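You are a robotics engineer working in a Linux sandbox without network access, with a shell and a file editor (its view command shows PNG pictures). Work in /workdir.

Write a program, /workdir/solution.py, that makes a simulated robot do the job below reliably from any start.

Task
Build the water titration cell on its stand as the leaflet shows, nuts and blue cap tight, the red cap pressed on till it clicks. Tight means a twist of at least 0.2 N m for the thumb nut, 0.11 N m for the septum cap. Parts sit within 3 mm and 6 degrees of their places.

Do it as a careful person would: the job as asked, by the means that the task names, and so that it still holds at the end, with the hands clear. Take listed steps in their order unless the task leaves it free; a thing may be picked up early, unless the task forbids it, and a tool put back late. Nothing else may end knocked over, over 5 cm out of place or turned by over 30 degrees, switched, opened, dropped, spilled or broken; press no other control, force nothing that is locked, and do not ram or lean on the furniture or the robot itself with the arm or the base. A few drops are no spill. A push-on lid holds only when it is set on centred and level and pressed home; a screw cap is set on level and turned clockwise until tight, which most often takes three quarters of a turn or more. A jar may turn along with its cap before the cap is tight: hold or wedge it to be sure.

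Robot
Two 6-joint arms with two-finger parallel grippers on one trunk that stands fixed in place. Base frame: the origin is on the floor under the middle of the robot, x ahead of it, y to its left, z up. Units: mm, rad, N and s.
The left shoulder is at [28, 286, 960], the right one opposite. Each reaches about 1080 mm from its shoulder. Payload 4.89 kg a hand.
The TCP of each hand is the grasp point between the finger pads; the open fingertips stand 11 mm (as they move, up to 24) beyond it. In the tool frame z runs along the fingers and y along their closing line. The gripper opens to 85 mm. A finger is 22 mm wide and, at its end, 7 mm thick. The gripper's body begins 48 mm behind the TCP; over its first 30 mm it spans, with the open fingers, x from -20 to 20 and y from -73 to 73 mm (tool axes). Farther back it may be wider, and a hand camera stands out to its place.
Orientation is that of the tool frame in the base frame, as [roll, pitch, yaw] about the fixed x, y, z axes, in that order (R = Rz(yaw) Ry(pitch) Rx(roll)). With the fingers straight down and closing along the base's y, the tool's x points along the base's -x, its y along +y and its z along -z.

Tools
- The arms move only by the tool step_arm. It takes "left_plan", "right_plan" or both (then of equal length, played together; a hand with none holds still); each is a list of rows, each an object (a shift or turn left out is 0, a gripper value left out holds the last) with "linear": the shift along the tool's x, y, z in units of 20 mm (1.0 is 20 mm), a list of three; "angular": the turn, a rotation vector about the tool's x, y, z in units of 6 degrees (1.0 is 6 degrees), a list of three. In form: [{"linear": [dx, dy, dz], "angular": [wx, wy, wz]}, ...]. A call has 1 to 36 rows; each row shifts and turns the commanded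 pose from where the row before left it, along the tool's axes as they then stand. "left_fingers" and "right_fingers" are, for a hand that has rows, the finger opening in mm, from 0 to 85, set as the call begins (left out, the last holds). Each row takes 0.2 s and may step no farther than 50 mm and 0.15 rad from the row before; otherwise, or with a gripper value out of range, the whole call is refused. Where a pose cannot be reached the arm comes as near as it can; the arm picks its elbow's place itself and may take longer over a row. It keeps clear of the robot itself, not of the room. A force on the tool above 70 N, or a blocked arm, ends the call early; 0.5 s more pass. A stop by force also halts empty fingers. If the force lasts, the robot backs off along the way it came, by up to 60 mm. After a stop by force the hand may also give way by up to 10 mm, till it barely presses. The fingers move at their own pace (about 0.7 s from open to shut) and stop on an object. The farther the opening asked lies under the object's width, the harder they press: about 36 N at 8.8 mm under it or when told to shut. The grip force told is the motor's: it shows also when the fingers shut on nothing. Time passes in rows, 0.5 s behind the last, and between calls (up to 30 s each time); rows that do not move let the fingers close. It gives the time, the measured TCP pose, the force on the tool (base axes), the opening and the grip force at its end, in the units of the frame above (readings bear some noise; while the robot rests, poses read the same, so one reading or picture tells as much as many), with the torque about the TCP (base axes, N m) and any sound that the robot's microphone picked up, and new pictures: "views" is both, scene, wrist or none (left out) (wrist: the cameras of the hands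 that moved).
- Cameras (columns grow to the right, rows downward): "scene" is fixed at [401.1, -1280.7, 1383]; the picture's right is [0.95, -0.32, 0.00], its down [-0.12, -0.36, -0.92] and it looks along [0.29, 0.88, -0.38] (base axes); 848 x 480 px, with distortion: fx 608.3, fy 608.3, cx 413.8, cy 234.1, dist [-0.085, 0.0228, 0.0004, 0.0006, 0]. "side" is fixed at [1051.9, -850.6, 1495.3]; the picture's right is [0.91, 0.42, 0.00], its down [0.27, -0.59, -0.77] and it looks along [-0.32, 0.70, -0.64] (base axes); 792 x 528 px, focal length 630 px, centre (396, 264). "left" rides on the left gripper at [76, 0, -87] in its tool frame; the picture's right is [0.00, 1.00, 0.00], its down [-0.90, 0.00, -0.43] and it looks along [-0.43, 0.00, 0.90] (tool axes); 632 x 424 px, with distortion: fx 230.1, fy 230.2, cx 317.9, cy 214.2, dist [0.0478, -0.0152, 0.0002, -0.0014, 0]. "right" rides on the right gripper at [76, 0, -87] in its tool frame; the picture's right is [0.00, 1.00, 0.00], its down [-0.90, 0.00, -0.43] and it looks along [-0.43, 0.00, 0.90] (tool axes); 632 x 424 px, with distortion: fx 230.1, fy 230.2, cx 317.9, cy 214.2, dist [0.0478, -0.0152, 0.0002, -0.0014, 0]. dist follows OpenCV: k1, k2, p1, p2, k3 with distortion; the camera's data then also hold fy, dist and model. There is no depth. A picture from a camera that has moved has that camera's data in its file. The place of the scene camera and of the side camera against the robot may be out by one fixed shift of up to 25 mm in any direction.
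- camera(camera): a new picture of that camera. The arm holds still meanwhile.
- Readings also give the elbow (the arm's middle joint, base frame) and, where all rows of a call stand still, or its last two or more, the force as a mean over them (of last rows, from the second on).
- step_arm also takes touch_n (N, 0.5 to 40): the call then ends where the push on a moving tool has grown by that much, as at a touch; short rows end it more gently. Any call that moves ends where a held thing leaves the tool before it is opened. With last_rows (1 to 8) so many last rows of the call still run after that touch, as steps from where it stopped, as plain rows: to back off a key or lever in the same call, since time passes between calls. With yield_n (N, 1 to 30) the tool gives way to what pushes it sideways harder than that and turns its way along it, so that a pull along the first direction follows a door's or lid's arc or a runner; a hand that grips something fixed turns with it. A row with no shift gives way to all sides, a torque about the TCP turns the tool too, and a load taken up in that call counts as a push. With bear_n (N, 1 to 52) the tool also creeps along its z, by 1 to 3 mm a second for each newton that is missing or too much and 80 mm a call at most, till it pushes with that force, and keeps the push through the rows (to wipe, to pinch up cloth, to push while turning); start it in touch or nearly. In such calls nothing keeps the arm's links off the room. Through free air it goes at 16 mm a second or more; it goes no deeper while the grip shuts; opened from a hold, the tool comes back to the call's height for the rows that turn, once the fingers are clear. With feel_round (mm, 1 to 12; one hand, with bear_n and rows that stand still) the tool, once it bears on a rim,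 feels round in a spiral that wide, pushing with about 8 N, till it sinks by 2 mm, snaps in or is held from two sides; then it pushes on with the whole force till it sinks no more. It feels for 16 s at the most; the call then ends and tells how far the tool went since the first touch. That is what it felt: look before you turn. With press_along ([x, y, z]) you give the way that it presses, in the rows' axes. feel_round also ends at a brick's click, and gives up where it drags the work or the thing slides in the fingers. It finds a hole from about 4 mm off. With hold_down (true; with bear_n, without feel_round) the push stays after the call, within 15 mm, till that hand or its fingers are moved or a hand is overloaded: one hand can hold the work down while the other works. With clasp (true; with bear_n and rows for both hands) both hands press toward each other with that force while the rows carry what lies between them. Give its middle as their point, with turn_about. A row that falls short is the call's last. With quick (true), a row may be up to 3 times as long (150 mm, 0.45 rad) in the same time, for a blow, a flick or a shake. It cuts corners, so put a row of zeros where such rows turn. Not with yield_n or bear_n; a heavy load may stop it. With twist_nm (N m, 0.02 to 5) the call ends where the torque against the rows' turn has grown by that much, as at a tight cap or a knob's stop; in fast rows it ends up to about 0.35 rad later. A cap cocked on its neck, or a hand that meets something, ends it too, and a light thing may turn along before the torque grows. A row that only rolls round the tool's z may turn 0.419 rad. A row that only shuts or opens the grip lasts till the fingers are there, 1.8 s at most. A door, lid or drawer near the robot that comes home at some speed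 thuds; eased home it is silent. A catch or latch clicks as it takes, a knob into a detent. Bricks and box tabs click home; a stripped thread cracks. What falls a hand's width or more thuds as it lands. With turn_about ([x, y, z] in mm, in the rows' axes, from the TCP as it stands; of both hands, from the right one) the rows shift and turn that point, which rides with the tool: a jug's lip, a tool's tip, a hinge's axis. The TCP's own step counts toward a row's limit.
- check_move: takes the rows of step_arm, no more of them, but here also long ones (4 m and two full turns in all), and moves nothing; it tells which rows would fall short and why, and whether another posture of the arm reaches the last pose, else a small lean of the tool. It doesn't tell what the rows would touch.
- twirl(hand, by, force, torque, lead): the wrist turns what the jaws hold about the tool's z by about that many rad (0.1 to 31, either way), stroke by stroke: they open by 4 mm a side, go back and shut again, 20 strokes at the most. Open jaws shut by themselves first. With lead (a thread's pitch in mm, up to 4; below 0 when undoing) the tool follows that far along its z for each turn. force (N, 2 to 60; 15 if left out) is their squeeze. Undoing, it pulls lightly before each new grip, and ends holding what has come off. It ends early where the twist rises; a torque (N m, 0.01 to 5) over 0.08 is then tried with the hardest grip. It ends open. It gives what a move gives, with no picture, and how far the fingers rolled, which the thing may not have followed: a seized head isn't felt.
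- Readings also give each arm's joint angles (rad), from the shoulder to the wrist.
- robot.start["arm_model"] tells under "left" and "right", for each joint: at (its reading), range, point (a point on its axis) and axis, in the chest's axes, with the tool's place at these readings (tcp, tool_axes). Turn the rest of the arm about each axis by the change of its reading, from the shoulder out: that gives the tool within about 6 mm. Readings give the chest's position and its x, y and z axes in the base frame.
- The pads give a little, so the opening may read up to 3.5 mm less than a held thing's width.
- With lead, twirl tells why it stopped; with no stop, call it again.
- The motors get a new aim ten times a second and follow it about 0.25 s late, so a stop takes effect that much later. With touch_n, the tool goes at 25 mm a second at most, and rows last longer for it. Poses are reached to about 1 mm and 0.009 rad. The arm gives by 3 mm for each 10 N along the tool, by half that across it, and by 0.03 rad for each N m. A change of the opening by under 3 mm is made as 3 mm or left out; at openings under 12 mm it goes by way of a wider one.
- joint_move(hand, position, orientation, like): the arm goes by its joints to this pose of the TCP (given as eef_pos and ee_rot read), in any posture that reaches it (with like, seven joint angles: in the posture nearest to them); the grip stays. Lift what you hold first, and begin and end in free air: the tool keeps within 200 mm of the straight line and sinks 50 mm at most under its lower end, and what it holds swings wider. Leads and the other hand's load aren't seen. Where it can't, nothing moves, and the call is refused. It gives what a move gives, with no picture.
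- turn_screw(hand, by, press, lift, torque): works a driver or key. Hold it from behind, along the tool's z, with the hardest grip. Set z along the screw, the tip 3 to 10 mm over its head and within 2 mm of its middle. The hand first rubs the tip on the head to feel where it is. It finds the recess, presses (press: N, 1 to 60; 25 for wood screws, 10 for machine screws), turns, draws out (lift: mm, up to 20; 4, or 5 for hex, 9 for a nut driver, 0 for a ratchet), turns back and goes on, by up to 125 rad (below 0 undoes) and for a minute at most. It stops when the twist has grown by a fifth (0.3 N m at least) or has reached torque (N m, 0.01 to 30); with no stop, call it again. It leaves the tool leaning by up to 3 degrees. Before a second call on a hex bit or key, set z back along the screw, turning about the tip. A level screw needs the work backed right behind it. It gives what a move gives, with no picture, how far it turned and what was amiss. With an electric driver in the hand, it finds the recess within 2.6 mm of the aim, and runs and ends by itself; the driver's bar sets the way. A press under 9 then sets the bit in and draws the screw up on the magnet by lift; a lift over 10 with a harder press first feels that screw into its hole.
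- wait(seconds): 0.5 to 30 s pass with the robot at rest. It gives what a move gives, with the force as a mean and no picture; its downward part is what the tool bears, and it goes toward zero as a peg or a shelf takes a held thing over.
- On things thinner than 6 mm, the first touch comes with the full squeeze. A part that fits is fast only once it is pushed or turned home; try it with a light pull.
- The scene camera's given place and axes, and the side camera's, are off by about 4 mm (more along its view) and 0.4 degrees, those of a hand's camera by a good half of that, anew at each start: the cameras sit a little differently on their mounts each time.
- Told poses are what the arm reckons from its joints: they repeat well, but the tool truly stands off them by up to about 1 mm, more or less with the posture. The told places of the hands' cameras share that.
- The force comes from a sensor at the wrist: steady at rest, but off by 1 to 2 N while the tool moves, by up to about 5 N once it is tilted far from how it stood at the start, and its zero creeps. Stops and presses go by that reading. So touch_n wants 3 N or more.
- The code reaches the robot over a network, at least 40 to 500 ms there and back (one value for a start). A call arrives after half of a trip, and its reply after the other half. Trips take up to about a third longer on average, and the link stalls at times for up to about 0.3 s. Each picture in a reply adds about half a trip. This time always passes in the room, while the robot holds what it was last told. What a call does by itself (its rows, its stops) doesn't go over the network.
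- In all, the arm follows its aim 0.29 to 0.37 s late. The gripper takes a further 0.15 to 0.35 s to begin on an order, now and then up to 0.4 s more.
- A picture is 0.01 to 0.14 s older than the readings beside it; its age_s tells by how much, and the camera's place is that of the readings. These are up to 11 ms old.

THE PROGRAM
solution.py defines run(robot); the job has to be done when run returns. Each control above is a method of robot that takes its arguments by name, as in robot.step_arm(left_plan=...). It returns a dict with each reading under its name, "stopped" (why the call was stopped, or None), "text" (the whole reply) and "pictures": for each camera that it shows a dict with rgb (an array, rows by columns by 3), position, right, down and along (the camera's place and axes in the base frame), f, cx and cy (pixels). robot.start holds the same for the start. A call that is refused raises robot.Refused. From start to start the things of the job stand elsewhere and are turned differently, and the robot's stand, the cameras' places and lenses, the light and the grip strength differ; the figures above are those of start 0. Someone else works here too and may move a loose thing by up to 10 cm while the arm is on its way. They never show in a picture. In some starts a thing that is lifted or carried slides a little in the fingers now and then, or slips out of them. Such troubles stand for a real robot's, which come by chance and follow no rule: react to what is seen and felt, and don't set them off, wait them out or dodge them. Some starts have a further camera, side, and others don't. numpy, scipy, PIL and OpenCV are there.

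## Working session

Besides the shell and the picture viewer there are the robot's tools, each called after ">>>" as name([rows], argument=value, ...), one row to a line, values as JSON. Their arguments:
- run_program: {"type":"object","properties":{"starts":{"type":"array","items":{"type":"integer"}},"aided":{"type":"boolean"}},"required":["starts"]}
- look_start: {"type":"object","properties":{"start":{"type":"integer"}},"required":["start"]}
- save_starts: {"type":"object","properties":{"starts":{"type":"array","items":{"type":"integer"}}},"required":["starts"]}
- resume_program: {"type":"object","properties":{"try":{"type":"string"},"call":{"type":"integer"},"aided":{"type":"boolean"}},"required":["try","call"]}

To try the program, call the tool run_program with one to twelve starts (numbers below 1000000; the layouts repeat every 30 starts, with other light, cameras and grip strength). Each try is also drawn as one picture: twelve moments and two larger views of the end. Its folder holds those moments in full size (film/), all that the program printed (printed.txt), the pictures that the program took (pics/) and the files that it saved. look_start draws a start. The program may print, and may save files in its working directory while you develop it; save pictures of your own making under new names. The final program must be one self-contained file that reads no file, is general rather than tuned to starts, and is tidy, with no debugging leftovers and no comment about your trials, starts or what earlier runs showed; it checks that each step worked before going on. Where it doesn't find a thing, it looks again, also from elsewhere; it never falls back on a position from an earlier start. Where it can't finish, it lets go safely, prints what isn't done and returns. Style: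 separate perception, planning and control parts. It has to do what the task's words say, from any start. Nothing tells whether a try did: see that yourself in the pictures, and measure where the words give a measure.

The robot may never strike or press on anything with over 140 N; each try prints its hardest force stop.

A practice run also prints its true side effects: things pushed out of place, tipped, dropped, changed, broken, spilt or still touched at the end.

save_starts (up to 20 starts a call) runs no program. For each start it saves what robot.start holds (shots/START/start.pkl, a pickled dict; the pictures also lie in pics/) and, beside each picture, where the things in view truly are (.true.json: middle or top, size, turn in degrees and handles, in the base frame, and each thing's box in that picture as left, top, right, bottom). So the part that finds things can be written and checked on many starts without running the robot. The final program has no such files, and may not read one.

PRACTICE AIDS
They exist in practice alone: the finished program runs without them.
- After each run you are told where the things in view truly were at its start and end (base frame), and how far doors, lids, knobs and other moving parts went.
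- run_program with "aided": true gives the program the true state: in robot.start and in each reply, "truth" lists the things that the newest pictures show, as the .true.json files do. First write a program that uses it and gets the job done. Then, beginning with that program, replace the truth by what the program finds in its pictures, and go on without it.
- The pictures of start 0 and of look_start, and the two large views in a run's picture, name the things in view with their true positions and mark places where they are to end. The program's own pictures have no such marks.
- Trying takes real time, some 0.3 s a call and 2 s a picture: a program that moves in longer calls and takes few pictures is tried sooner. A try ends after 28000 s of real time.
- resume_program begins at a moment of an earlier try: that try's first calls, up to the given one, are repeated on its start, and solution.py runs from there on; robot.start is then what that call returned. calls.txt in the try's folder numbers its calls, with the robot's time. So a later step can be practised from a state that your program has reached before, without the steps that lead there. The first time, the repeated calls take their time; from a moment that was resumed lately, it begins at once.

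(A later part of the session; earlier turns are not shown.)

>>> run_program(starts=[680,681,682,683,684,685,686,687,688,689,690,691])

```text
start 680: the program ran to its end; ended at 2025 s after 871 calls; force stops 0; side effects: none; picture: runs/055_start680/film.png
truly, at the start (base frame, mm): titration cell middle [831.0, 270.0, 780.0], turned -80.0 degrees; cell stirrer middle [603.0, 33.0, 745.0], turned -171.0 degrees; seal ring middle [838.0, 492.0, 744.0], turned 172.0 degrees; cell cover middle [583.0, 286.0, 752.0], turned 72.0 degrees; septum middle [795.0, -233.0, 771.0], turned -82.0 degrees; electrode bush middle [540.0, -127.0, 752.0], turned 58.0 degrees; bored stopper middle [910.0, 62.0, 751.0], turned -7.0 degrees; indicator electrode middle [840.0, -203.0, 794.0], turned -82.0 degrees; drain tube middle [845.0, -249.0, 788.0], turned -82.0 degrees; generator electrode middle [916.0, 173.0, 783.0], turned 57.0 degrees; drying tube middle [623.0, -8.0, 751.0], turned 15.0 degrees; thumb nut middle [676.0, 8.0, 747.0], turned -154.0 degrees; thumb nut middle [917.0, -114.0, 747.0], turned -145.0 degrees; septum cap middle [673.0, -150.0, 750.0], turned 59.0 degrees; drying tube cap middle [658.0, -338.0, 746.0], turned 61.0 degrees; electrode holder middle [813.0, -184.0, 755.0], turned -82.0 degrees
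truly, at the end (base frame, mm): titration cell middle [770.0, 70.0, 806.0], turned -96.0 degrees; cell stirrer middle [769.0, 70.0, 775.0], turned -91.0 degrees; seal ring middle [770.0, 70.0, 846.0], turned 141.0 degrees; cell cover middle [770.0, 70.0, 862.0], turned -90.0 degrees; septum middle [749.0, 90.0, 875.0], turned -52.0 degrees; electrode bush middle [791.0, 49.0, 872.0], turned 89.0 degrees; bored stopper middle [749.0, 49.0, 873.0], turned -7.0 degrees; indicator electrode middle [791.0, 49.0, 867.0], turned -52.0 degrees; drain tube middle [749.0, 49.0, 858.0], turned -20.0 degrees; generator electrode middle [791.0, 90.0, 857.0], turned 11.0 degrees; drying tube middle [791.0, 90.0, 917.0], turned 86.0 degrees; thumb nut middle [800.0, 142.0, 868.0], turned -122.0 degrees; thumb nut middle [800.0, -2.0, 868.0], turned -118.0 degrees; septum cap middle [749.0, 91.0, 876.0], turned 119.0 degrees; drying tube cap middle [791.0, 90.0, 951.0], turned 90.0 degrees
The cell is built.

start 681: the program ran to its end; ended at 1857 s after 841 calls; force stops 0; side effects: none; picture: runs/055_start681/film.png
truly, at the start (base frame, mm): titration cell middle [885.0, -111.0, 780.0], turned 70.0 degrees; cell stirrer middle [642.0, -62.0, 745.0], turned -168.0 degrees; seal ring middle [788.0, 310.0, 744.0], turned -175.0 degrees; cell cover middle [625.0, 326.0, 752.0], turned -70.0 degrees; septum middle [766.0, -341.0, 771.0], turned -90.0 degrees; electrode bush middle [685.0, -367.0, 752.0], turned -73.0 degrees; bored stopper middle [697.0, -232.0, 751.0], turned 134.0 degrees; indicator electrode middle [814.0, -318.0, 794.0], turned -90.0 degrees; drain tube middle [813.0, -364.0, 788.0], turned -90.0 degrees; generator electrode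 middle [646.0, -468.0, 783.0], turned -97.0 degrees; drying tube middle [845.0, -407.0, 775.0], turned 65.0 degrees; thumb nut middle [620.0, -149.0, 747.0], turned 115.0 degrees; thumb nut middle [718.0, -456.0, 747.0], turned -175.0 degrees; septum cap middle [655.0, -16.0, 750.0], turned 105.0 degrees; drying tube cap middle [702.0, -159.0, 746.0], turned -157.0 degrees; electrode holder middle [790.0, -295.0, 755.0], turned -90.0 degrees
truly, at the end (base frame, mm): titration cell middle [771.0, -30.0, 806.0], turned 84.0 degrees; cell stirrer middle [770.0, -29.0, 775.0], turned 90.0 degrees; seal ring middle [770.0, -30.0, 846.0], turned 153.0 degrees; cell cover middle [769.0, -30.0, 862.0], turned -90.0 degrees; septum middle [749.0, -10.0, 875.0], turned -75.0 degrees; electrode bush middle [790.0, -50.0, 872.0], turned -43.0 degrees; bored stopper middle [750.0, -50.0, 873.0], turned -151.0 degrees; indicator electrode middle [790.0, -50.0, 867.0], turned -75.0 degrees; drain tube middle [750.0, -50.0, 858.0], turned -28.0 degrees; generator electrode middle [790.0, -10.0, 857.0], turned -38.0 degrees; drying tube middle [789.0, -10.0, 917.0], turned 125.0 degrees; thumb nut middle [800.0, 42.0, 868.0], turned 162.0 degrees; thumb nut middle [800.0, -102.0, 868.0], turned -108.0 degrees; septum cap middle [749.0, -9.0, 876.0], turned 135.0 degrees; drying tube cap middle [789.0, -10.0, 951.0], turned 173.0 degrees
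The cell is built.

start 682: the program ran to its end; ended at 2033 s after 1024 calls; force stops 0; side effects: none; picture: runs/055_start682/film.png
truly, at the start (base frame, mm): titration cell middle [867.0, 201.0, 780.0], turned -137.0 degrees; cell stirrer middle [904.0, 96.0, 745.0], turned 72.0 degrees; seal ring middle [971.0, 365.0, 744.0], turned 77.0 degrees; cell cover middle [660.0, 361.0, 752.0], turned -41.0 degrees; septum middle [766.0, -291.0, 771.0], turned -90.0 degrees; electrode bush middle [773.0, -129.0, 752.0], turned -117.0 degrees; bored stopper middle [712.0, -160.0, 751.0], turned -36.0 degrees; indicator electrode middle [814.0, -268.0, 794.0], turned -90.0 degrees; drain tube middle [813.0, -314.0, 788.0], turned -90.0 degrees; generator electrode middle [640.0, 44.0, 783.0], turned -146.0 degrees; drying tube middle [854.0, -401.0, 775.0], turned 42.0 degrees; thumb nut middle [789.0, -103.0, 747.0], turned -39.0 degrees; thumb nut middle [973.0, -278.0, 747.0], turned 164.0 degrees; septum cap middle [641.0, -25.0, 750.0], turned -87.0 degrees; drying tube cap middle [920.0, -56.0, 746.0], turned 164.0 degrees; electrode holder middle [790.0, -245.0, 755.0], turned -90.0 degrees
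truly, at the end (base frame, mm): titration cell middle [770.0, 19.0, 806.0], turned -152.0 degrees; cell stirrer middle [770.0, 19.0, 775.0], turned -88.0 degrees; seal ring middle [770.0, 20.0, 846.0], turned 57.0 degrees; cell cover middle [770.0, 19.0, 862.0], turned -90.0 degrees; septum middle [749.0, 40.0, 875.0], turned -60.0 degrees; electrode bush middle [790.0, -1.0, 873.0], turned 170.0 degrees; bored stopper middle [750.0, -1.0, 873.0], turned 29.0 degrees; indicator electrode middle [790.0, -1.0, 867.0], turned -75.0 degrees; drain tube middle [749.0, -1.0, 858.0], turned -26.0 degrees; generator electrode middle [791.0, 40.0, 857.0], turned -131.0 degrees; drying tube middle [791.0, 40.0, 917.0], turned 88.0 degrees; thumb nut middle [800.0, -52.0, 868.0], turned -72.0 degrees; thumb nut middle [800.0, 92.0, 868.0], turned -138.0 degrees; septum cap middle [749.0, 40.0, 876.0], turned -60.0 degrees; drying tube cap middle [791.0, 40.0, 951.0], turned 163.0 degrees
The cell is built.

start 683: the program ran to its end; ended at 2352 s after 1029 calls; force stops 0; side effects: none; picture: runs/055_start683/film.png
truly, at the start (base frame, mm): titration cell middle [948.0, 220.0, 780.0], turned 36.0 degrees; cell stirrer middle [723.0, -213.0, 745.0], turned -28.0 degrees; seal ring middle [820.0, 380.0, 744.0], turned 105.0 degrees; cell cover middle [733.0, 82.0, 752.0], turned 61.0 degrees; septum middle [828.0, -347.0, 771.0], turned -87.0 degrees; electrode bush middle [991.0, -403.0, 752.0], turned 161.0 degrees; bored stopper middle [671.0, -258.0, 751.0], turned -111.0 degrees; indicator electrode middle [875.0, -322.0, 794.0], turned -87.0 degrees; drain tube middle [876.0, -368.0, 788.0], turned -87.0 degrees; generator electrode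 middle [703.0, -63.0, 783.0], turned 149.0 degrees; drying tube middle [664.0, -212.0, 775.0], turned 89.0 degrees; thumb nut middle [737.0, -137.0, 747.0], turned -111.0 degrees; thumb nut middle [759.0, -409.0, 747.0], turned 116.0 degrees; septum cap middle [972.0, -312.0, 750.0], turned -33.0 degrees; drying tube cap middle [1019.0, -116.0, 746.0], turned 34.0 degrees; electrode holder middle [850.0, -300.0, 755.0], turned -87.0 degrees
truly, at the end (base frame, mm): titration cell middle [869.0, -30.0, 806.0], turned 67.0 degrees; cell stirrer middle [869.0, -32.0, 775.0], turned 91.0 degrees; seal ring middle [869.0, -29.0, 846.0], turned 120.0 degrees; cell cover middle [869.0, -31.0, 862.0], turned -90.0 degrees; septum middle [849.0, -10.0, 875.0], turned -72.0 degrees; electrode bush middle [890.0, -51.0, 873.0], turned 178.0 degrees; indicator electrode middle [890.0, -51.0, 867.0], turned -70.0 degrees; drain tube middle [849.0, -51.0, 858.0], turned -18.0 degrees; generator electrode middle [890.0, -10.0, 857.0], turned 135.0 degrees; drying tube middle [891.0, -10.0, 917.0], turned 104.0 degrees; thumb nut middle [900.0, 42.0, 868.0], turned -80.0 degrees; thumb nut middle [900.0, -102.0, 868.0], turned 175.0 degrees; septum cap middle [849.0, -10.0, 876.0], turned 49.0 degrees; drying tube cap middle [891.0, -10.0, 951.0], turned 20.0 degrees
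The cell is built.

start 684: the program ran to its end; ended at 1719 s after 774 calls; force stops 0; side effects: none; picture: runs/055_start684/film.png
truly, at the start (base frame, mm): titration cell middle [898.0, 175.0, 780.0], turned 98.0 degrees; cell stirrer middle [750.0, -275.0, 745.0], turned 92.0 degrees; seal ring middle [824.0, 355.0, 744.0], turned 1.0 degrees; cell cover middle [646.0, 277.0, 752.0], turned 124.0 degrees; septum middle [816.0, -291.0, 771.0], turned -90.0 degrees; electrode bush middle [931.0, -359.0, 752.0], turned 137.0 degrees; bored stopper middle [848.0, -121.0, 751.0], turned -129.0 degrees; indicator electrode middle [864.0, -268.0, 794.0], turned -90.0 degrees; drain tube middle [863.0, -314.0, 788.0], turned -90.0 degrees; generator electrode middle [657.0, 96.0, 783.0], turned 18.0 degrees; drying tube middle [771.0, -228.0, 775.0], turned 14.0 degrees; thumb nut middle [711.0, -106.0, 747.0], turned -133.0 degrees; thumb nut middle [757.0, -167.0, 747.0], turned -115.0 degrees; septum cap middle [649.0, -75.0, 750.0], turned -163.0 degrees; drying tube cap middle [690.0, -154.0, 746.0], turned 93.0 degrees
truly, at the end (base frame, mm): titration cell middle [820.0, 20.0, 806.0], turned 80.0 degrees; cell stirrer middle [820.0, 19.0, 775.0], turned -93.0 degrees; seal ring middle [820.0, 19.0, 846.0], turned -15.0 degrees; cell cover middle [820.0, 20.0, 862.0], turned -90.0 degrees; septum middle [800.0, 40.0, 875.0], turned -61.0 degrees; electrode bush middle [841.0, -1.0, 873.0], turned 151.0 degrees; bored stopper middle [800.0, -1.0, 873.0], turned -97.0 degrees; indicator electrode middle [841.0, -1.0, 867.0], turned -61.0 degrees; drain tube middle [800.0, -1.0, 858.0], turned -54.0 degrees; generator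 electrode middle [841.0, 40.0, 857.0], turned 2.0 degrees; drying tube middle [842.0, 40.0, 917.0], turned 29.0 degrees; thumb nut middle [850.0, -52.0, 868.0], turned -98.0 degrees; thumb nut middle [850.0, 92.0, 868.0], turned -77.0 degrees; septum cap middle [800.0, 40.0, 876.0], turned -94.0 degrees; drying tube cap middle [842.0, 40.0, 951.0], turned 106.0 degrees
The cell is built.

start 685: the program ran to its end; ended at 1737 s after 824 calls; force stops 0; side effects: none; picture: runs/055_start685/film.png
truly, at the start (base frame, mm): titration cell middle [749.0, -438.0, 780.0], turned -85.0 degrees; cell stirrer middle [548.0, -642.0, 745.0], turned -168.0 degrees; seal ring middle [973.0, -405.0, 744.0], turned -41.0 degrees; cell cover middle [622.0, -269.0, 752.0], turned 159.0 degrees; septum middle [351.0, -634.0, 771.0], turned -147.0 degrees; electrode bush middle [321.0, -773.0, 752.0], turned 65.0 degrees; bored stopper middle [432.0, -469.0, 751.0], turned -94.0 degrees; indicator electrode middle [397.0, -661.0, 794.0], turned -147.0 degrees; drain tube middle [357.0, -685.0, 788.0], turned -147.0 degrees; generator electrode middle [416.0, -410.0, 783.0], turned -21.0 degrees; drying tube middle [497.0, -439.0, 775.0], turned -102.0 degrees; thumb nut middle [597.0, -688.0, 747.0], turned -49.0 degrees; thumb nut middle [618.0, -632.0, 747.0], turned -81.0 degrees; septum cap middle [231.0, -580.0, 750.0], turned 13.0 degrees; drying tube cap middle [261.0, -706.0, 746.0], turned 15.0 degrees; beaker middle [418.0, -1096.0, 787.0], turned -115.0 degrees
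truly, at the end (base frame, mm): titration cell middle [594.0, -494.0, 806.0], turned -84.0 degrees; cell stirrer middle [594.0, -495.0, 775.0], turned -134.0 degrees; seal ring middle [594.0, -494.0, 846.0], turned -70.0 degrees; cell cover middle [595.0, -494.0, 862.0], turned -135.0 degrees; septum middle [595.0, -465.0, 875.0], turned -101.0 degrees; electrode bush middle [595.0, -523.0, 872.0], turned 109.0 degrees; bored stopper middle [566.0, -495.0, 873.0], turned -34.0 degrees; indicator electrode middle [595.0, -523.0, 867.0], turned -119.0 degrees; drain tube middle [566.0, -495.0, 858.0], turned -76.0 degrees; generator electrode middle [623.0, -494.0, 857.0], turned -8.0 degrees; drying tube middle [624.0, -494.0, 917.0], turned -102.0 degrees; thumb nut middle [666.0, -465.0, 868.0], turned 3.0 degrees; thumb nut middle [564.0, -567.0, 868.0], turned -59.0 degrees; septum cap middle [595.0, -465.0, 876.0], turned 122.0 degrees; drying tube cap middle [624.0, -494.0, 951.0], turned 76.0 degrees; electrode holder middle [403.0, -628.0, 755.0], turned -147.0 degrees
The cell is built.

start 686: the program ran to its end; ended at 1649 s after 797 calls; force stops 0; side effects: none; picture: runs/055_start686/film.png
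truly, at the start (base frame, mm): titration cell middle [824.0, 259.0, 780.0], turned 29.0 degrees; cell stirrer middle [544.0, 141.0, 745.0], turned -140.0 degrees; seal ring middle [802.0, 483.0, 744.0], turned -15.0 degrees; cell cover middle [579.0, 401.0, 752.0], turned -60.0 degrees; septum middle [640.0, -185.0, 771.0], turned -56.0 degrees; electrode bush middle [637.0, 15.0, 752.0], turned 9.0 degrees; bored stopper middle [484.0, 101.0, 751.0], turned 38.0 degrees; indicator electrode middle [667.0, -139.0, 794.0], turned -56.0 degrees; drain tube middle [691.0, -178.0, 788.0], turned -56.0 degrees; generator electrode middle [526.0, -293.0, 783.0], turned -125.0 degrees; drying tube middle [866.0, -37.0, 775.0], turned -107.0 degrees; thumb nut middle [714.0, -305.0, 747.0], turned -119.0 degrees; thumb nut middle [544.0, 21.0, 747.0], turned 43.0 degrees; septum cap middle [583.0, 72.0, 750.0], turned -159.0 degrees; drying tube cap middle [598.0, 196.0, 746.0], turned 40.0 degrees; electrode holder middle [634.0, -133.0, 755.0], turned -56.0 degrees
truly, at the end (base frame, mm): titration cell middle [721.0, 120.0, 806.0], turned 16.0 degrees; cell stirrer middle [720.0, 119.0, 775.0], turned 90.0 degrees; seal ring middle [720.0, 121.0, 846.0], turned -29.0 degrees; cell cover middle [719.0, 120.0, 862.0], turned -90.0 degrees; septum middle [699.0, 141.0, 875.0], turned -46.0 degrees; electrode bush middle [740.0, 100.0, 872.0], turned 11.0 degrees; bored stopper middle [699.0, 100.0, 873.0], turned 67.0 degrees; indicator electrode middle [740.0, 101.0, 867.0], turned -42.0 degrees; drain tube middle [699.0, 99.0, 858.0], turned -15.0 degrees; generator electrode middle [740.0, 141.0, 857.0], turned -124.0 degrees; drying tube middle [740.0, 141.0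, 917.0], turned -107.0 degrees; thumb nut middle [750.0, 48.0, 868.0], turned -45.0 degrees; thumb nut middle [750.0, 192.0, 868.0], turned 85.0 degrees; septum cap middle [699.0, 141.0, 876.0], turned -111.0 degrees; drying tube cap middle [740.0, 141.0, 951.0], turned 40.0 degrees
The cell is built.

start 687: the program ran to its end; ended at 1998 s after 971 calls; force stops 0; side effects: none; picture: runs/055_start687/film.png
truly, at the start (base frame, mm): titration cell middle [932.0, 95.0, 780.0], turned -40.0 degrees; cell stirrer middle [664.0, 70.0, 745.0], turned 175.0 degrees; seal ring middle [888.0, 393.0, 744.0], turned 19.0 degrees; cell cover middle [698.0, 290.0, 752.0], turned 116.0 degrees; septum middle [817.0, -355.0, 771.0], turned -87.0 degrees; electrode bush middle [838.0, -170.0, 750.0], turned -8.0 degrees; bored stopper middle [760.0, -388.0, 751.0], turned -9.0 degrees; indicator electrode middle [864.0, -329.0, 794.0], turned -87.0 degrees; drain tube middle [865.0, -376.0, 788.0], turned -87.0 degrees; generator electrode middle [974.0, -317.0, 783.0], turned 30.0 degrees; drying tube middle [723.0, -34.0, 751.0], turned 38.0 degrees; thumb nut middle [676.0, -59.0, 747.0], turned 168.0 degrees; thumb nut middle [721.0, -222.0, 747.0], turned 154.0 degrees; septum cap middle [664.0, -258.0, 750.0], turned 50.0 degrees; drying tube cap middle [684.0, -105.0, 746.0], turned -8.0 degrees; electrode holder middle [839.0, -308.0, 755.0], turned -87.0 degrees
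truly, at the end (base frame, mm): titration cell middle [820.0, -29.0, 806.0], turned -37.0 degrees; cell stirrer middle [820.0, -30.0, 775.0], turned 89.0 degrees; seal ring middle [820.0, -30.0, 846.0], turned -11.0 degrees; cell cover middle [820.0, -30.0, 862.0], turned -90.0 degrees; septum middle [799.0, -9.0, 875.0], turned -72.0 degrees; electrode bush middle [841.0, -50.0, 873.0], turned 60.0 degrees; bored stopper middle [799.0, -50.0, 873.0], turned 81.0 degrees; indicator electrode middle [841.0, -50.0, 867.0], turned -72.0 degrees; drain tube middle [799.0, -50.0, 858.0], turned -26.0 degrees; generator electrode middle [840.0, -9.0, 857.0], turned 0.0 degrees; drying tube middle [840.0, -10.0, 917.0], turned 41.0 degrees; thumb nut middle [850.0, 42.0, 868.0], turned -131.0 degrees; thumb nut middle [850.0, -102.0, 868.0], turned -154.0 degrees; septum cap middle [799.0, -9.0, 876.0], turned 109.0 degrees; drying tube cap middle [840.0, -10.0, 951.0], turned 6.0 degrees
Trying again, as the cell is not where it was.
The cell is built.

start 688: the program ran to its end; ended at 2170 s after 1008 calls; force stops 0; side effects: none; picture: runs/055_start688/film.png
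truly, at the start (base frame, mm): titration cell middle [845.0, 137.0, 780.0], turned 124.0 degrees; cell stirrer middle [600.0, 226.0, 745.0], turned -154.0 degrees; seal ring middle [777.0, 362.0, 744.0], turned -179.0 degrees; cell cover middle [584.0, 373.0, 752.0], turned 61.0 degrees; septum middle [794.0, -302.0, 771.0], turned -92.0 degrees; electrode bush middle [618.0, -104.0, 752.0], turned 22.0 degrees; bored stopper middle [645.0, -339.0, 751.0], turned 97.0 degrees; indicator electrode middle [843.0, -280.0, 794.0], turned -92.0 degrees; drain tube middle [839.0, -327.0, 788.0], turned -92.0 degrees; generator electrode middle [598.0, -290.0, 783.0], turned -57.0 degrees; drying tube middle [819.0, -7.0, 775.0], turned 122.0 degrees; thumb nut middle [564.0, 34.0, 747.0], turned -165.0 degrees; thumb nut middle [664.0, -152.0, 747.0], turned 109.0 degrees; septum cap middle [561.0, -159.0, 750.0], turned -175.0 degrees; drying tube cap middle [496.0, -78.0, 746.0], turned 132.0 degrees; electrode holder middle [819.0, -256.0, 755.0], turned -92.0 degrees
truly, at the end (base frame, mm): titration cell middle [721.0, 20.0, 806.0], turned 109.0 degrees; cell stirrer middle [719.0, 20.0, 775.0], turned 90.0 degrees; seal ring middle [720.0, 20.0, 846.0], turned 150.0 degrees; cell cover middle [720.0, 21.0, 862.0], turned -90.0 degrees; septum middle [699.0, 41.0, 875.0], turned -60.0 degrees; electrode bush middle [741.0, 0.0, 872.0], turned 107.0 degrees; bored stopper middle [700.0, 1.0, 874.0], turned 175.0 degrees; indicator electrode middle [740.0, 1.0, 867.0], turned -77.0 degrees; drain tube middle [699.0, 0.0, 859.0], turned -31.0 degrees; generator electrode middle [740.0, 42.0, 857.0], turned -11.0 degrees; drying tube middle [740.0, 41.0, 917.0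], turned -13.0 degrees; thumb nut middle [750.0, 92.0, 868.0], turned -116.0 degrees; thumb nut middle [750.0, -52.0, 868.0], turned 145.0 degrees; septum cap middle [699.0, 41.0, 876.0], turned -112.0 degrees; drying tube cap middle [740.0, 41.0, 951.0], turned 132.0 degrees
Trying again, as the bush is not where it was.
The cell is built.

start 689: the program ran to its end; ended at 1756 s after 773 calls; force stops 0; side effects: none; picture: runs/055_start689/film.png
truly, at the start (base frame, mm): titration cell middle [952.0, 155.0, 780.0], turned 16.0 degrees; cell stirrer middle [630.0, -174.0, 745.0], turned 100.0 degrees; seal ring middle [892.0, 357.0, 744.0], turned 168.0 degrees; cell cover middle [695.0, 274.0, 752.0], turned 98.0 degrees; septum middle [811.0, -379.0, 771.0], turned -94.0 degrees; electrode bush middle [644.0, -239.0, 752.0], turned 102.0 degrees; bored stopper middle [688.0, -389.0, 751.0], turned 116.0 degrees; indicator electrode middle [861.0, -359.0, 794.0], turned -94.0 degrees; drain tube middle [856.0, -406.0, 788.0], turned -94.0 degrees; generator electrode middle [908.0, -469.0, 783.0], turned 85.0 degrees; drying tube middle [725.0, -70.0, 775.0], turned -28.0 degrees; thumb nut middle [847.0, 68.0, 747.0], turned -173.0 degrees; thumb nut middle [936.0, -327.0, 747.0], turned 133.0 degrees; septum cap middle [613.0, -420.0, 750.0], turned -141.0 degrees; drying tube cap middle [647.0, -92.0, 746.0], turned 85.0 degrees; electrode holder middle [838.0, -335.0, 755.0], turned -94.0 degrees
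truly, at the end (base frame, mm): titration cell middle [820.0, -79.0, 806.0], turned 0.0 degrees; cell stirrer middle [820.0, -80.0, 775.0], turned 89.0 degrees; seal ring middle [820.0, -80.0, 846.0], turned 153.0 degrees; cell cover middle [820.0, -79.0, 862.0], turned -90.0 degrees; septum middle [799.0, -59.0, 875.0], turned -76.0 degrees; electrode bush middle [841.0, -100.0, 872.0], turned 119.0 degrees; bored stopper middle [799.0, -100.0, 873.0], turned -151.0 degrees; indicator electrode middle [841.0, -99.0, 867.0], turned -79.0 degrees; drain tube middle [799.0, -100.0, 858.0], turned -31.0 degrees; generator electrode middle [840.0, -59.0, 857.0], turned 144.0 degrees; drying tube middle [840.0, -59.0, 917.0], turned 17.0 degrees; thumb nut middle [850.0, -152.0, 868.0], turned -97.0 degrees; thumb nut middle [850.0, -8.0, 868.0], turned -152.0 degrees; septum cap middle [799.0, -59.0, 876.0], turned -61.0 degrees; drying tube cap middle [840.0, -59.0, 951.0], turned 85.0 degrees
Trying again, as the cover is not where it was.
The cell is built.

start 690: the program ran to its end; ended at 616 s after 250 calls; force stops 0; side effects: none; picture: runs/055_start690/film.png
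truly, at the start (base frame, mm): titration cell middle [769.0, 54.0, 780.0], turned 117.0 degrees; cell stirrer middle [814.0, -247.0, 745.0], turned -116.0 degrees; seal ring middle [1048.0, 291.0, 744.0], turned 91.0 degrees; cell cover middle [736.0, 237.0, 752.0], turned 3.0 degrees; septum middle [865.0, -424.0, 771.0], turned -105.0 degrees; electrode bush middle [687.0, -181.0, 752.0], turned -177.0 degrees; bored stopper middle [793.0, -457.0, 751.0], turned 2.0 degrees; indicator electrode middle [917.0, -414.0, 794.0], turned -105.0 degrees; drain tube middle [904.0, -459.0, 788.0], turned -105.0 degrees; generator electrode middle [702.0, -257.0, 783.0], turned 89.0 degrees; drying tube middle [997.0, -81.0, 775.0], turned -42.0 degrees; thumb nut middle [876.0, -236.0, 747.0], turned 155.0 degrees; thumb nut middle [773.0, -177.0, 747.0], turned 141.0 degrees; septum cap middle [989.0, -218.0, 750.0], turned -38.0 degrees; drying tube cap middle [712.0, -110.0, 746.0], turned 175.0 degrees
truly, at the end (base frame, mm): titration cell middle [870.0, -81.0, 806.0], turned 102.0 degrees; cell stirrer middle [871.0, -81.0, 775.0], turned -90.0 degrees; seal ring middle [870.0, -81.0, 846.0], turned 74.0 degrees; cell cover middle [870.0, -80.0, 862.0], turned -90.0 degrees; septum middle [864.0, -424.0, 771.0], turned -105.0 degrees; electrode bush middle [687.0, -181.0, 752.0], turned -177.0 degrees; bored stopper middle [793.0, -457.0, 751.0], turned 2.0 degrees; indicator electrode middle [917.0, -414.0, 794.0], turned -105.0 degrees; drain tube middle [904.0, -457.0, 788.0], turned -104.0 degrees; generator electrode middle [702.0, -257.0, 783.0], turned 89.0 degrees; drying tube middle [749.0, 399.0, 775.0], turned -72.0 degrees; thumb nut middle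 [951.0, -258.0, 747.0], turned 172.0 degrees; thumb nut middle [773.0, -177.0, 747.0], turned 141.0 degrees; septum cap middle [989.0, -218.0, 750.0], turned -38.0 degrees; drying tube cap middle [712.0, -110.0, 746.0], turned 175.0 degrees
Trying again, as the nut is not where it was.
Trying again, as there is no way to grip the nut.
Trying again, as there is no way to grip the nut.
Trying again, as there is no way to grip the nut.
Trying again, as there is no way to grip the nut.
Trying again, as there is no way to grip the nut.
Stopped: there is no way to grip the nut.
Not done: nut, nut, septum, blue cap, stopper, bush, drain, indicator, generator, drying tube, red cap.

start 691: the program ran to its end; ended at 1880 s after 898 calls; force stops 0; side effects: none; picture: runs/055_start691/film.png
truly, at the start (base frame, mm): titration cell middle [949.0, 168.0, 780.0], turned -14.0 degrees; cell stirrer middle [931.0, -125.0, 745.0], turned -109.0 degrees; seal ring middle [872.0, 337.0, 744.0], turned 33.0 degrees; cell cover middle [675.0, 315.0, 752.0], turned 70.0 degrees; septum middle [811.0, -278.0, 771.0], turned -90.0 degrees; electrode bush middle [918.0, -325.0, 752.0], turned 48.0 degrees; bored stopper middle [721.0, -2.0, 751.0], turned -54.0 degrees; indicator electrode middle [859.0, -256.0, 794.0], turned -90.0 degrees; drain tube middle [857.0, -302.0, 788.0], turned -90.0 degrees; generator electrode middle [641.0, -254.0, 783.0], turned 136.0 degrees; drying tube middle [635.0, -128.0, 775.0], turned -141.0 degrees; thumb nut middle [717.0, -71.0, 747.0], turned 176.0 degrees; thumb nut middle [851.0, -405.0, 747.0], turned 13.0 degrees; septum cap middle [628.0, 77.0, 750.0], turned 25.0 degrees; drying tube cap middle [689.0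, 68.0, 746.0], turned 124.0 degrees
truly, at the end (base frame, mm): titration cell middle [820.0, 20.0, 806.0], turned 16.0 degrees; cell stirrer middle [820.0, 20.0, 775.0], turned -89.0 degrees; seal ring middle [819.0, 19.0, 846.0], turned 18.0 degrees; cell cover middle [819.0, 20.0, 862.0], turned -90.0 degrees; septum middle [799.0, 40.0, 875.0], turned -61.0 degrees; electrode bush middle [840.0, -1.0, 872.0], turned 60.0 degrees; bored stopper middle [799.0, 0.0, 873.0], turned 6.0 degrees; indicator electrode middle [840.0, 0.0, 867.0], turned -60.0 degrees; drain tube middle [799.0, 0.0, 858.0], turned -29.0 degrees; generator electrode middle [840.0, 40.0, 857.0], turned 151.0 degrees; drying tube middle [840.0, 40.0, 917.0], turned -126.0 degrees; thumb nut middle [850.0, 92.0, 868.0], turned -158.0 degrees; thumb nut middle [850.0, -52.0, 868.0], turned 63.0 degrees; septum cap middle [799.0, 40.0, 876.0], turned 74.0 degrees; drying tube cap middle [840.0, 40.0, 951.0], turned 123.0 degrees
The cell is built.
```

```bash
cd /workdir; ls runs/055_start690 runs/055_start690/film; ls runs/055_start690/pics | tail -30; tail -60 runs/055_start690/calls.txt | cut -c1-200
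```

```text
runs/055_start690:
calls.txt
film
film.png
pics
printed.txt
solution.py

runs/055_start690/film:
00_0s.png
01_27s.png
02_47s.png
03_105s.png
04_138s.png
05_174s.png
06_216s.png
07_259s.png
08_337s.png
09_429s.png
10_511s.png
11_616s.png
244_right.json
244_right.png
246_right.json
246_right.png
249_right.json
249_right.png
255_right.json
255_right.png
257_right.json
257_right.png
259_right.json
259_right.png
262_right.json
262_right.png
264_right.json
264_right.png
266_right.json
266_right.png
272_right.json
272_right.png
275_right.json
275_right.png
277_right.json
277_right.png
279_right.json
279_right.png
281_right.json
281_right.png
283_right.json
283_right.png
191 456.5 s camera
192 464.9 s step_arm
193 465.0 s camera
194 468.6 s step_arm
195 468.7 s camera
196 471.9 s step_arm
197 472.0 s camera
198 484.4 s step_arm
199 486.0 s step_arm
200 487.8 s step_arm
201 489.7 s step_arm
202 491.9 s step_arm
203 492.1 s camera
204 494.0 s step_arm
205 494.1 s camera
206 496.0 s step_arm
207 496.2 s camera
208 504.3 s step_arm
209 504.4 s camera
210 508.0 s step_arm
211 508.1 s camera
212 511.2 s step_arm
213 511.4 s camera
214 524.3 s step_arm
215 525.9 s step_arm
216 527.6 s step_arm
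217 529.7 s step_arm
218 531.9 s step_arm
219 532.0 s camera
220 533.9 s step_arm
221 534.1 s camera
222 536.0 s step_arm
223 536.1 s camera
224 544.7 s step_arm
225 544.9 s camera
226 548.4 s step_arm
227 548.5 s camera
228 551.7 s step_arm
229 551.8 s camera
230 564.4 s step_arm
231 566.0 s step_arm
232 567.8 s step_arm
233 569.7 s step_arm
234 571.9 s step_arm
235 572.0 s camera
236 574.0 s step_arm
237 574.1 s camera
238 576.0 s step_arm
239 576.1 s camera
240 584.9 s step_arm
241 585.0 s camera
242 588.5 s step_arm
243 588.7 s camera
244 591.9 s step_arm
245 592.0 s camera
246 604.9 s step_arm
247 606.5 s step_arm
248 608.2 s step_arm
249 610.2 s step_arm
250 615.8 s step_arm
```

View /workdir/runs/055_start690/film.png

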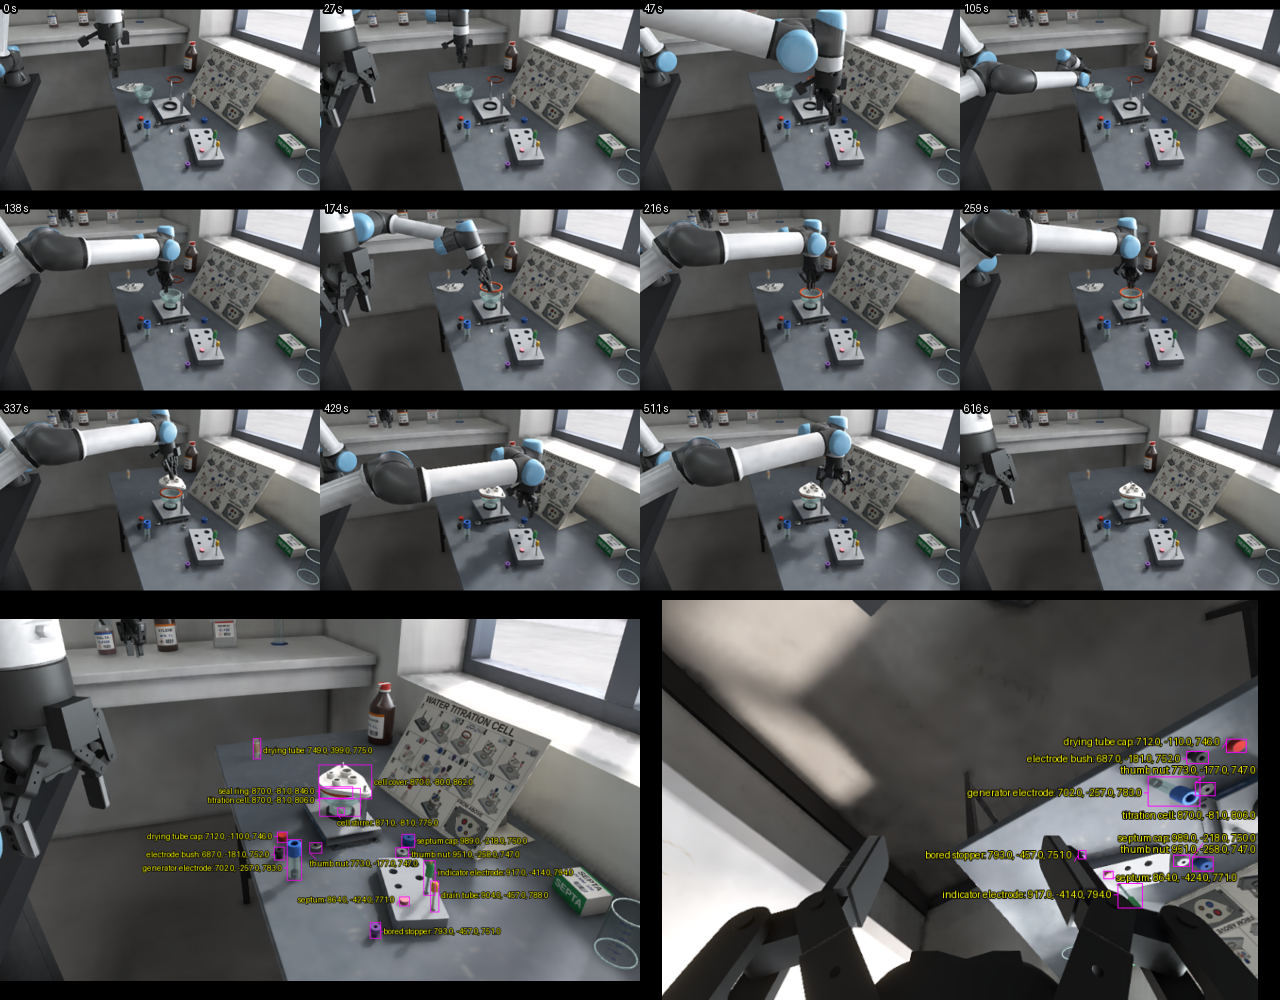

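```bash
cd /workdir/w; cat src/50_job.py
```

```text
# ======================================================================================================
# The job
# ======================================================================================================

# Where the camera is held to look over the bench: x and y in the stand's frame, and its turn in degrees.
SURVEY = [(-400, -170, 0), (-370, 10, 25), (-150, 0, -25), (-140, -180, 0),
          (110, -180, 0), (120, 0, 25), (340, 10, -25), (360, -170, 0)]
SECOND_SURVEY = [(460, -90, 30), (420, 60, 0), (240, -100, -20), (230, 40, 10), (0, -160, 30),
                 (-240, 40, -10), (-260, -100, 20), (-440, 60, 0), (-470, -90, -30)]
TRIES = 6


class Bench:
    """The two arms at the bench: moving about and looking. One arm works while the other rests."""

    def __init__(self, robot):
        self.robot = robot
        self.arms = {hand: Arm(robot, hand) for hand in HANDS}
        self.scene = Scene()
        self.busy = None  # the hand that works
        self.setbacks = collections.Counter()  # how often each arm found no way during the present step

    def room(self, arm, *but):
        return Room(self.scene.clouds(*but) + [resting_cloud(other_hand(arm.hand))])

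    def travel(self, arm, goal, opening=None, part=None):
        """Goes over everything to the goal, with a part in the hand or else with the jaws set to `opening`."""
        load, now = apply(inverse(arm.pose), part.cloud) if part else None, round(arm.opening)
        trip = self.room(arm, part), arm.hand, arm.aim, goal
        way = part and low_route(*trip, now, load)
        if part and not way: log('   no low route')  # dev
        way = way or route(*trip, (now, opening or now), load)
        if way is None and opening and opening < now - 3:
            arm.jaws(opening)
            way = route(*trip, [opening])
        if way is None:
            self.setbacks[arm.hand] += 1
            raise Trouble(f'the {arm.hand} arm has no way to get there')
        arm.follow(way, fingers=opening)

    def withdraw(self):
        """Brings the working arm to rest."""
        arm = self.arms[self.busy]
        if np.linalg.norm(untwist(inverse(arm.pose) @ resting(arm.hand))[:3]) > 20:
            self.travel(arm, resting(arm.hand))

    def use(self, hand):
        if self.busy != hand:
            self.busy = other_hand(hand)
            self.withdraw()
            self.busy = hand
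        return self.arms[hand]

    def look_from(self, eye, yaw):
        """A picture from about this place, or from higher up if there is no room, by the hand that suits best."""
        axes = leaning(heading(self.scene.stand.pose) + np.pi / 2 + yaw, 0)
        wanted = pose(eye - axes @ CAMERA[:3, 3], axes)
        goals = {hand: within_reach(hand, wanted) for hand in HANDS}
        hand = min(HANDS, key=lambda hand: apart(goals[hand], wanted) + 0.1 * np.linalg.norm(eye - shoulder(hand))
                   + 1e4 * (joints(hand, goals[hand]) is None))
        arm = self.use(hand)
        room, goal = self.room(arm), goals[hand]
        while room.gap(hand, goal, 85) < 15 and goal[2, 3] < BENCH + 330:
            goal = within_reach(hand, shifted(goal, UP * 15))
        self.travel(arm, goal, 85)
        return arm.look()

    def look_over(self, spots, height):
        return [self.look_from(apply(self.scene.stand.pose, (x, y, height)), yaw * DEG) for x, y, yaw in spots]

    def find_stand(self):
        """Looks from high above wherever the fixed cameras suggest the stand, and then all along the bench."""
        scene = self.scene
        fixed = [View(picture, Camera()) for name, picture in self.robot.start['pictures'].items() if name not in HANDS]
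        area = pose((720, -150, BENCH)), (-430, -750), (430, 750)
        suggested = [found for view in fixed for found in search('stand', [view], area)]
        suggested = [T for _, T in sorted(suggested, key=lambda found: -found[0])]
        for T in suggested + [pose((760, y, BENCH), rot_z(-np.pi / 2)) for y in (0, -280, 280, -560)]:
            scene.stand.pose = T
            view = self.look_from(apply(T, (0, -130, 400)), 0)
            if scene.locate(scene.stand, [view], around(T[:3, 3], 200)):
                return
        raise Trouble('the stand cannot be found')

    def survey(self):
        scene = self.scene
        self.find_stand()
        scene.leaflet.pose = scene.stand.pose @ pose((0, 220, 0), rot_x(64 * DEG))
        views = self.look_over(SURVEY, 305)
        scene.leaflet.pose = None
        scene.locate(scene.stand, views, around(scene.stand.pose[:3, 3], 90))
        scene.leaflet.pose = find_leaflet(views, scene.stand.pose)
        for thing in (scene.holder, *scene.parts):
            scene.locate(thing, views)
        if any(thing.pose is None for thing in (scene.holder, *scene.parts)):
            views += self.look_over(SECOND_SURVEY, 320)
            for thing in (scene.holder, *scene.parts):
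                thing.sure = thing.sure or scene.locate(thing, views)
        self.calibrate(views)

    def look_closely(self, point):
        """Pictures of a point from three sides, from as low as the things round it allow."""
        ahead = heading(self.scene.stand.pose) + np.pi / 2
        return [self.look_from(point + rot_z(ahead + yaw) @ (25, 0, 0) + UP * 175, yaw) for yaw in (-0.9, 0, 0.9)]

    def find(self, part):
        """Looks for a part round where it last was, then all over the bench, then from other places.

        Whatever may be the part is examined from close by. What has misled the hand before counts for less.
        """
        scene, last, views = self.scene, part.pose, []
        part.pose, examined = None, []
        rounds = [(SURVEY, 320, None), (SECOND_SURVEY, 320, None)]
        if last is not None:
            x, y, _ = apply(inverse(scene.stand.pose), apply(last, part.shape.middle))
            spots = [(x + dx, min(y, 30) + dy, yaw) for dx, dy, yaw in ((60, -60, 20), (0, 30, 0), (-60, -60, -20))]
            rounds.insert(0, (spots, 300, around(last[:3, 3], 200)))

        def merit(match, T):
            return match - 0.2 * sum(np.linalg.norm(apply(T, part.shape.middle) - miss) < 12 for miss in part.misses)

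        for spots, height, area in rounds:
            views += self.look_over(spots, height)
            scene.review(views)
            enough = len(examined) + 3
            for match, T in sorted(scene.candidates(part, views, area, True), key=lambda found: -merit(*found)):
                point = apply(T, part.shape.middle)
                if match < 0.25 or len(examined) == enough:
                    continue
                if all(np.linalg.norm(point - other) > 20 for _, _, other in examined):
                    views += self.look_closely(point) if part.shape.small else []
                    found = scene.candidates(part, views, around(point, 30 + part.shape.extent), True, [T])
                    examined.append((*(found[0] if found else (0, T)), point))
                    if merit(*examined[-1][:2]) > 0.47:
                        return scene.note(part, examined[-1][1])
        likely = [(match, T) for match, T, _ in examined if match > 0.3]
        if not likely:
            raise Trouble(f'the {part.kind} cannot be found')
        return scene.note(part, max(likely, key=lambda found: merit(*found))[1])

    def calibrate(self, views):
        """Corrects the hand cameras by how the things and the finger pads appear from different places."""
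        things = self.scene.things(self.scene.leaflet)
        for arm in [arm for arm in self.arms.values() if arm.pads] * 2:
            items = [(thing.shape, thing.pose, nearest_views(views, thing.middle, 4), resting_doubt(thing))
                     for thing in things]
            poses = fit(items + [arm.pads], (2, 1.5), self.scene.others(), arm.camera)
            for thing, T in zip(things, poses):
                thing.pose = T
```

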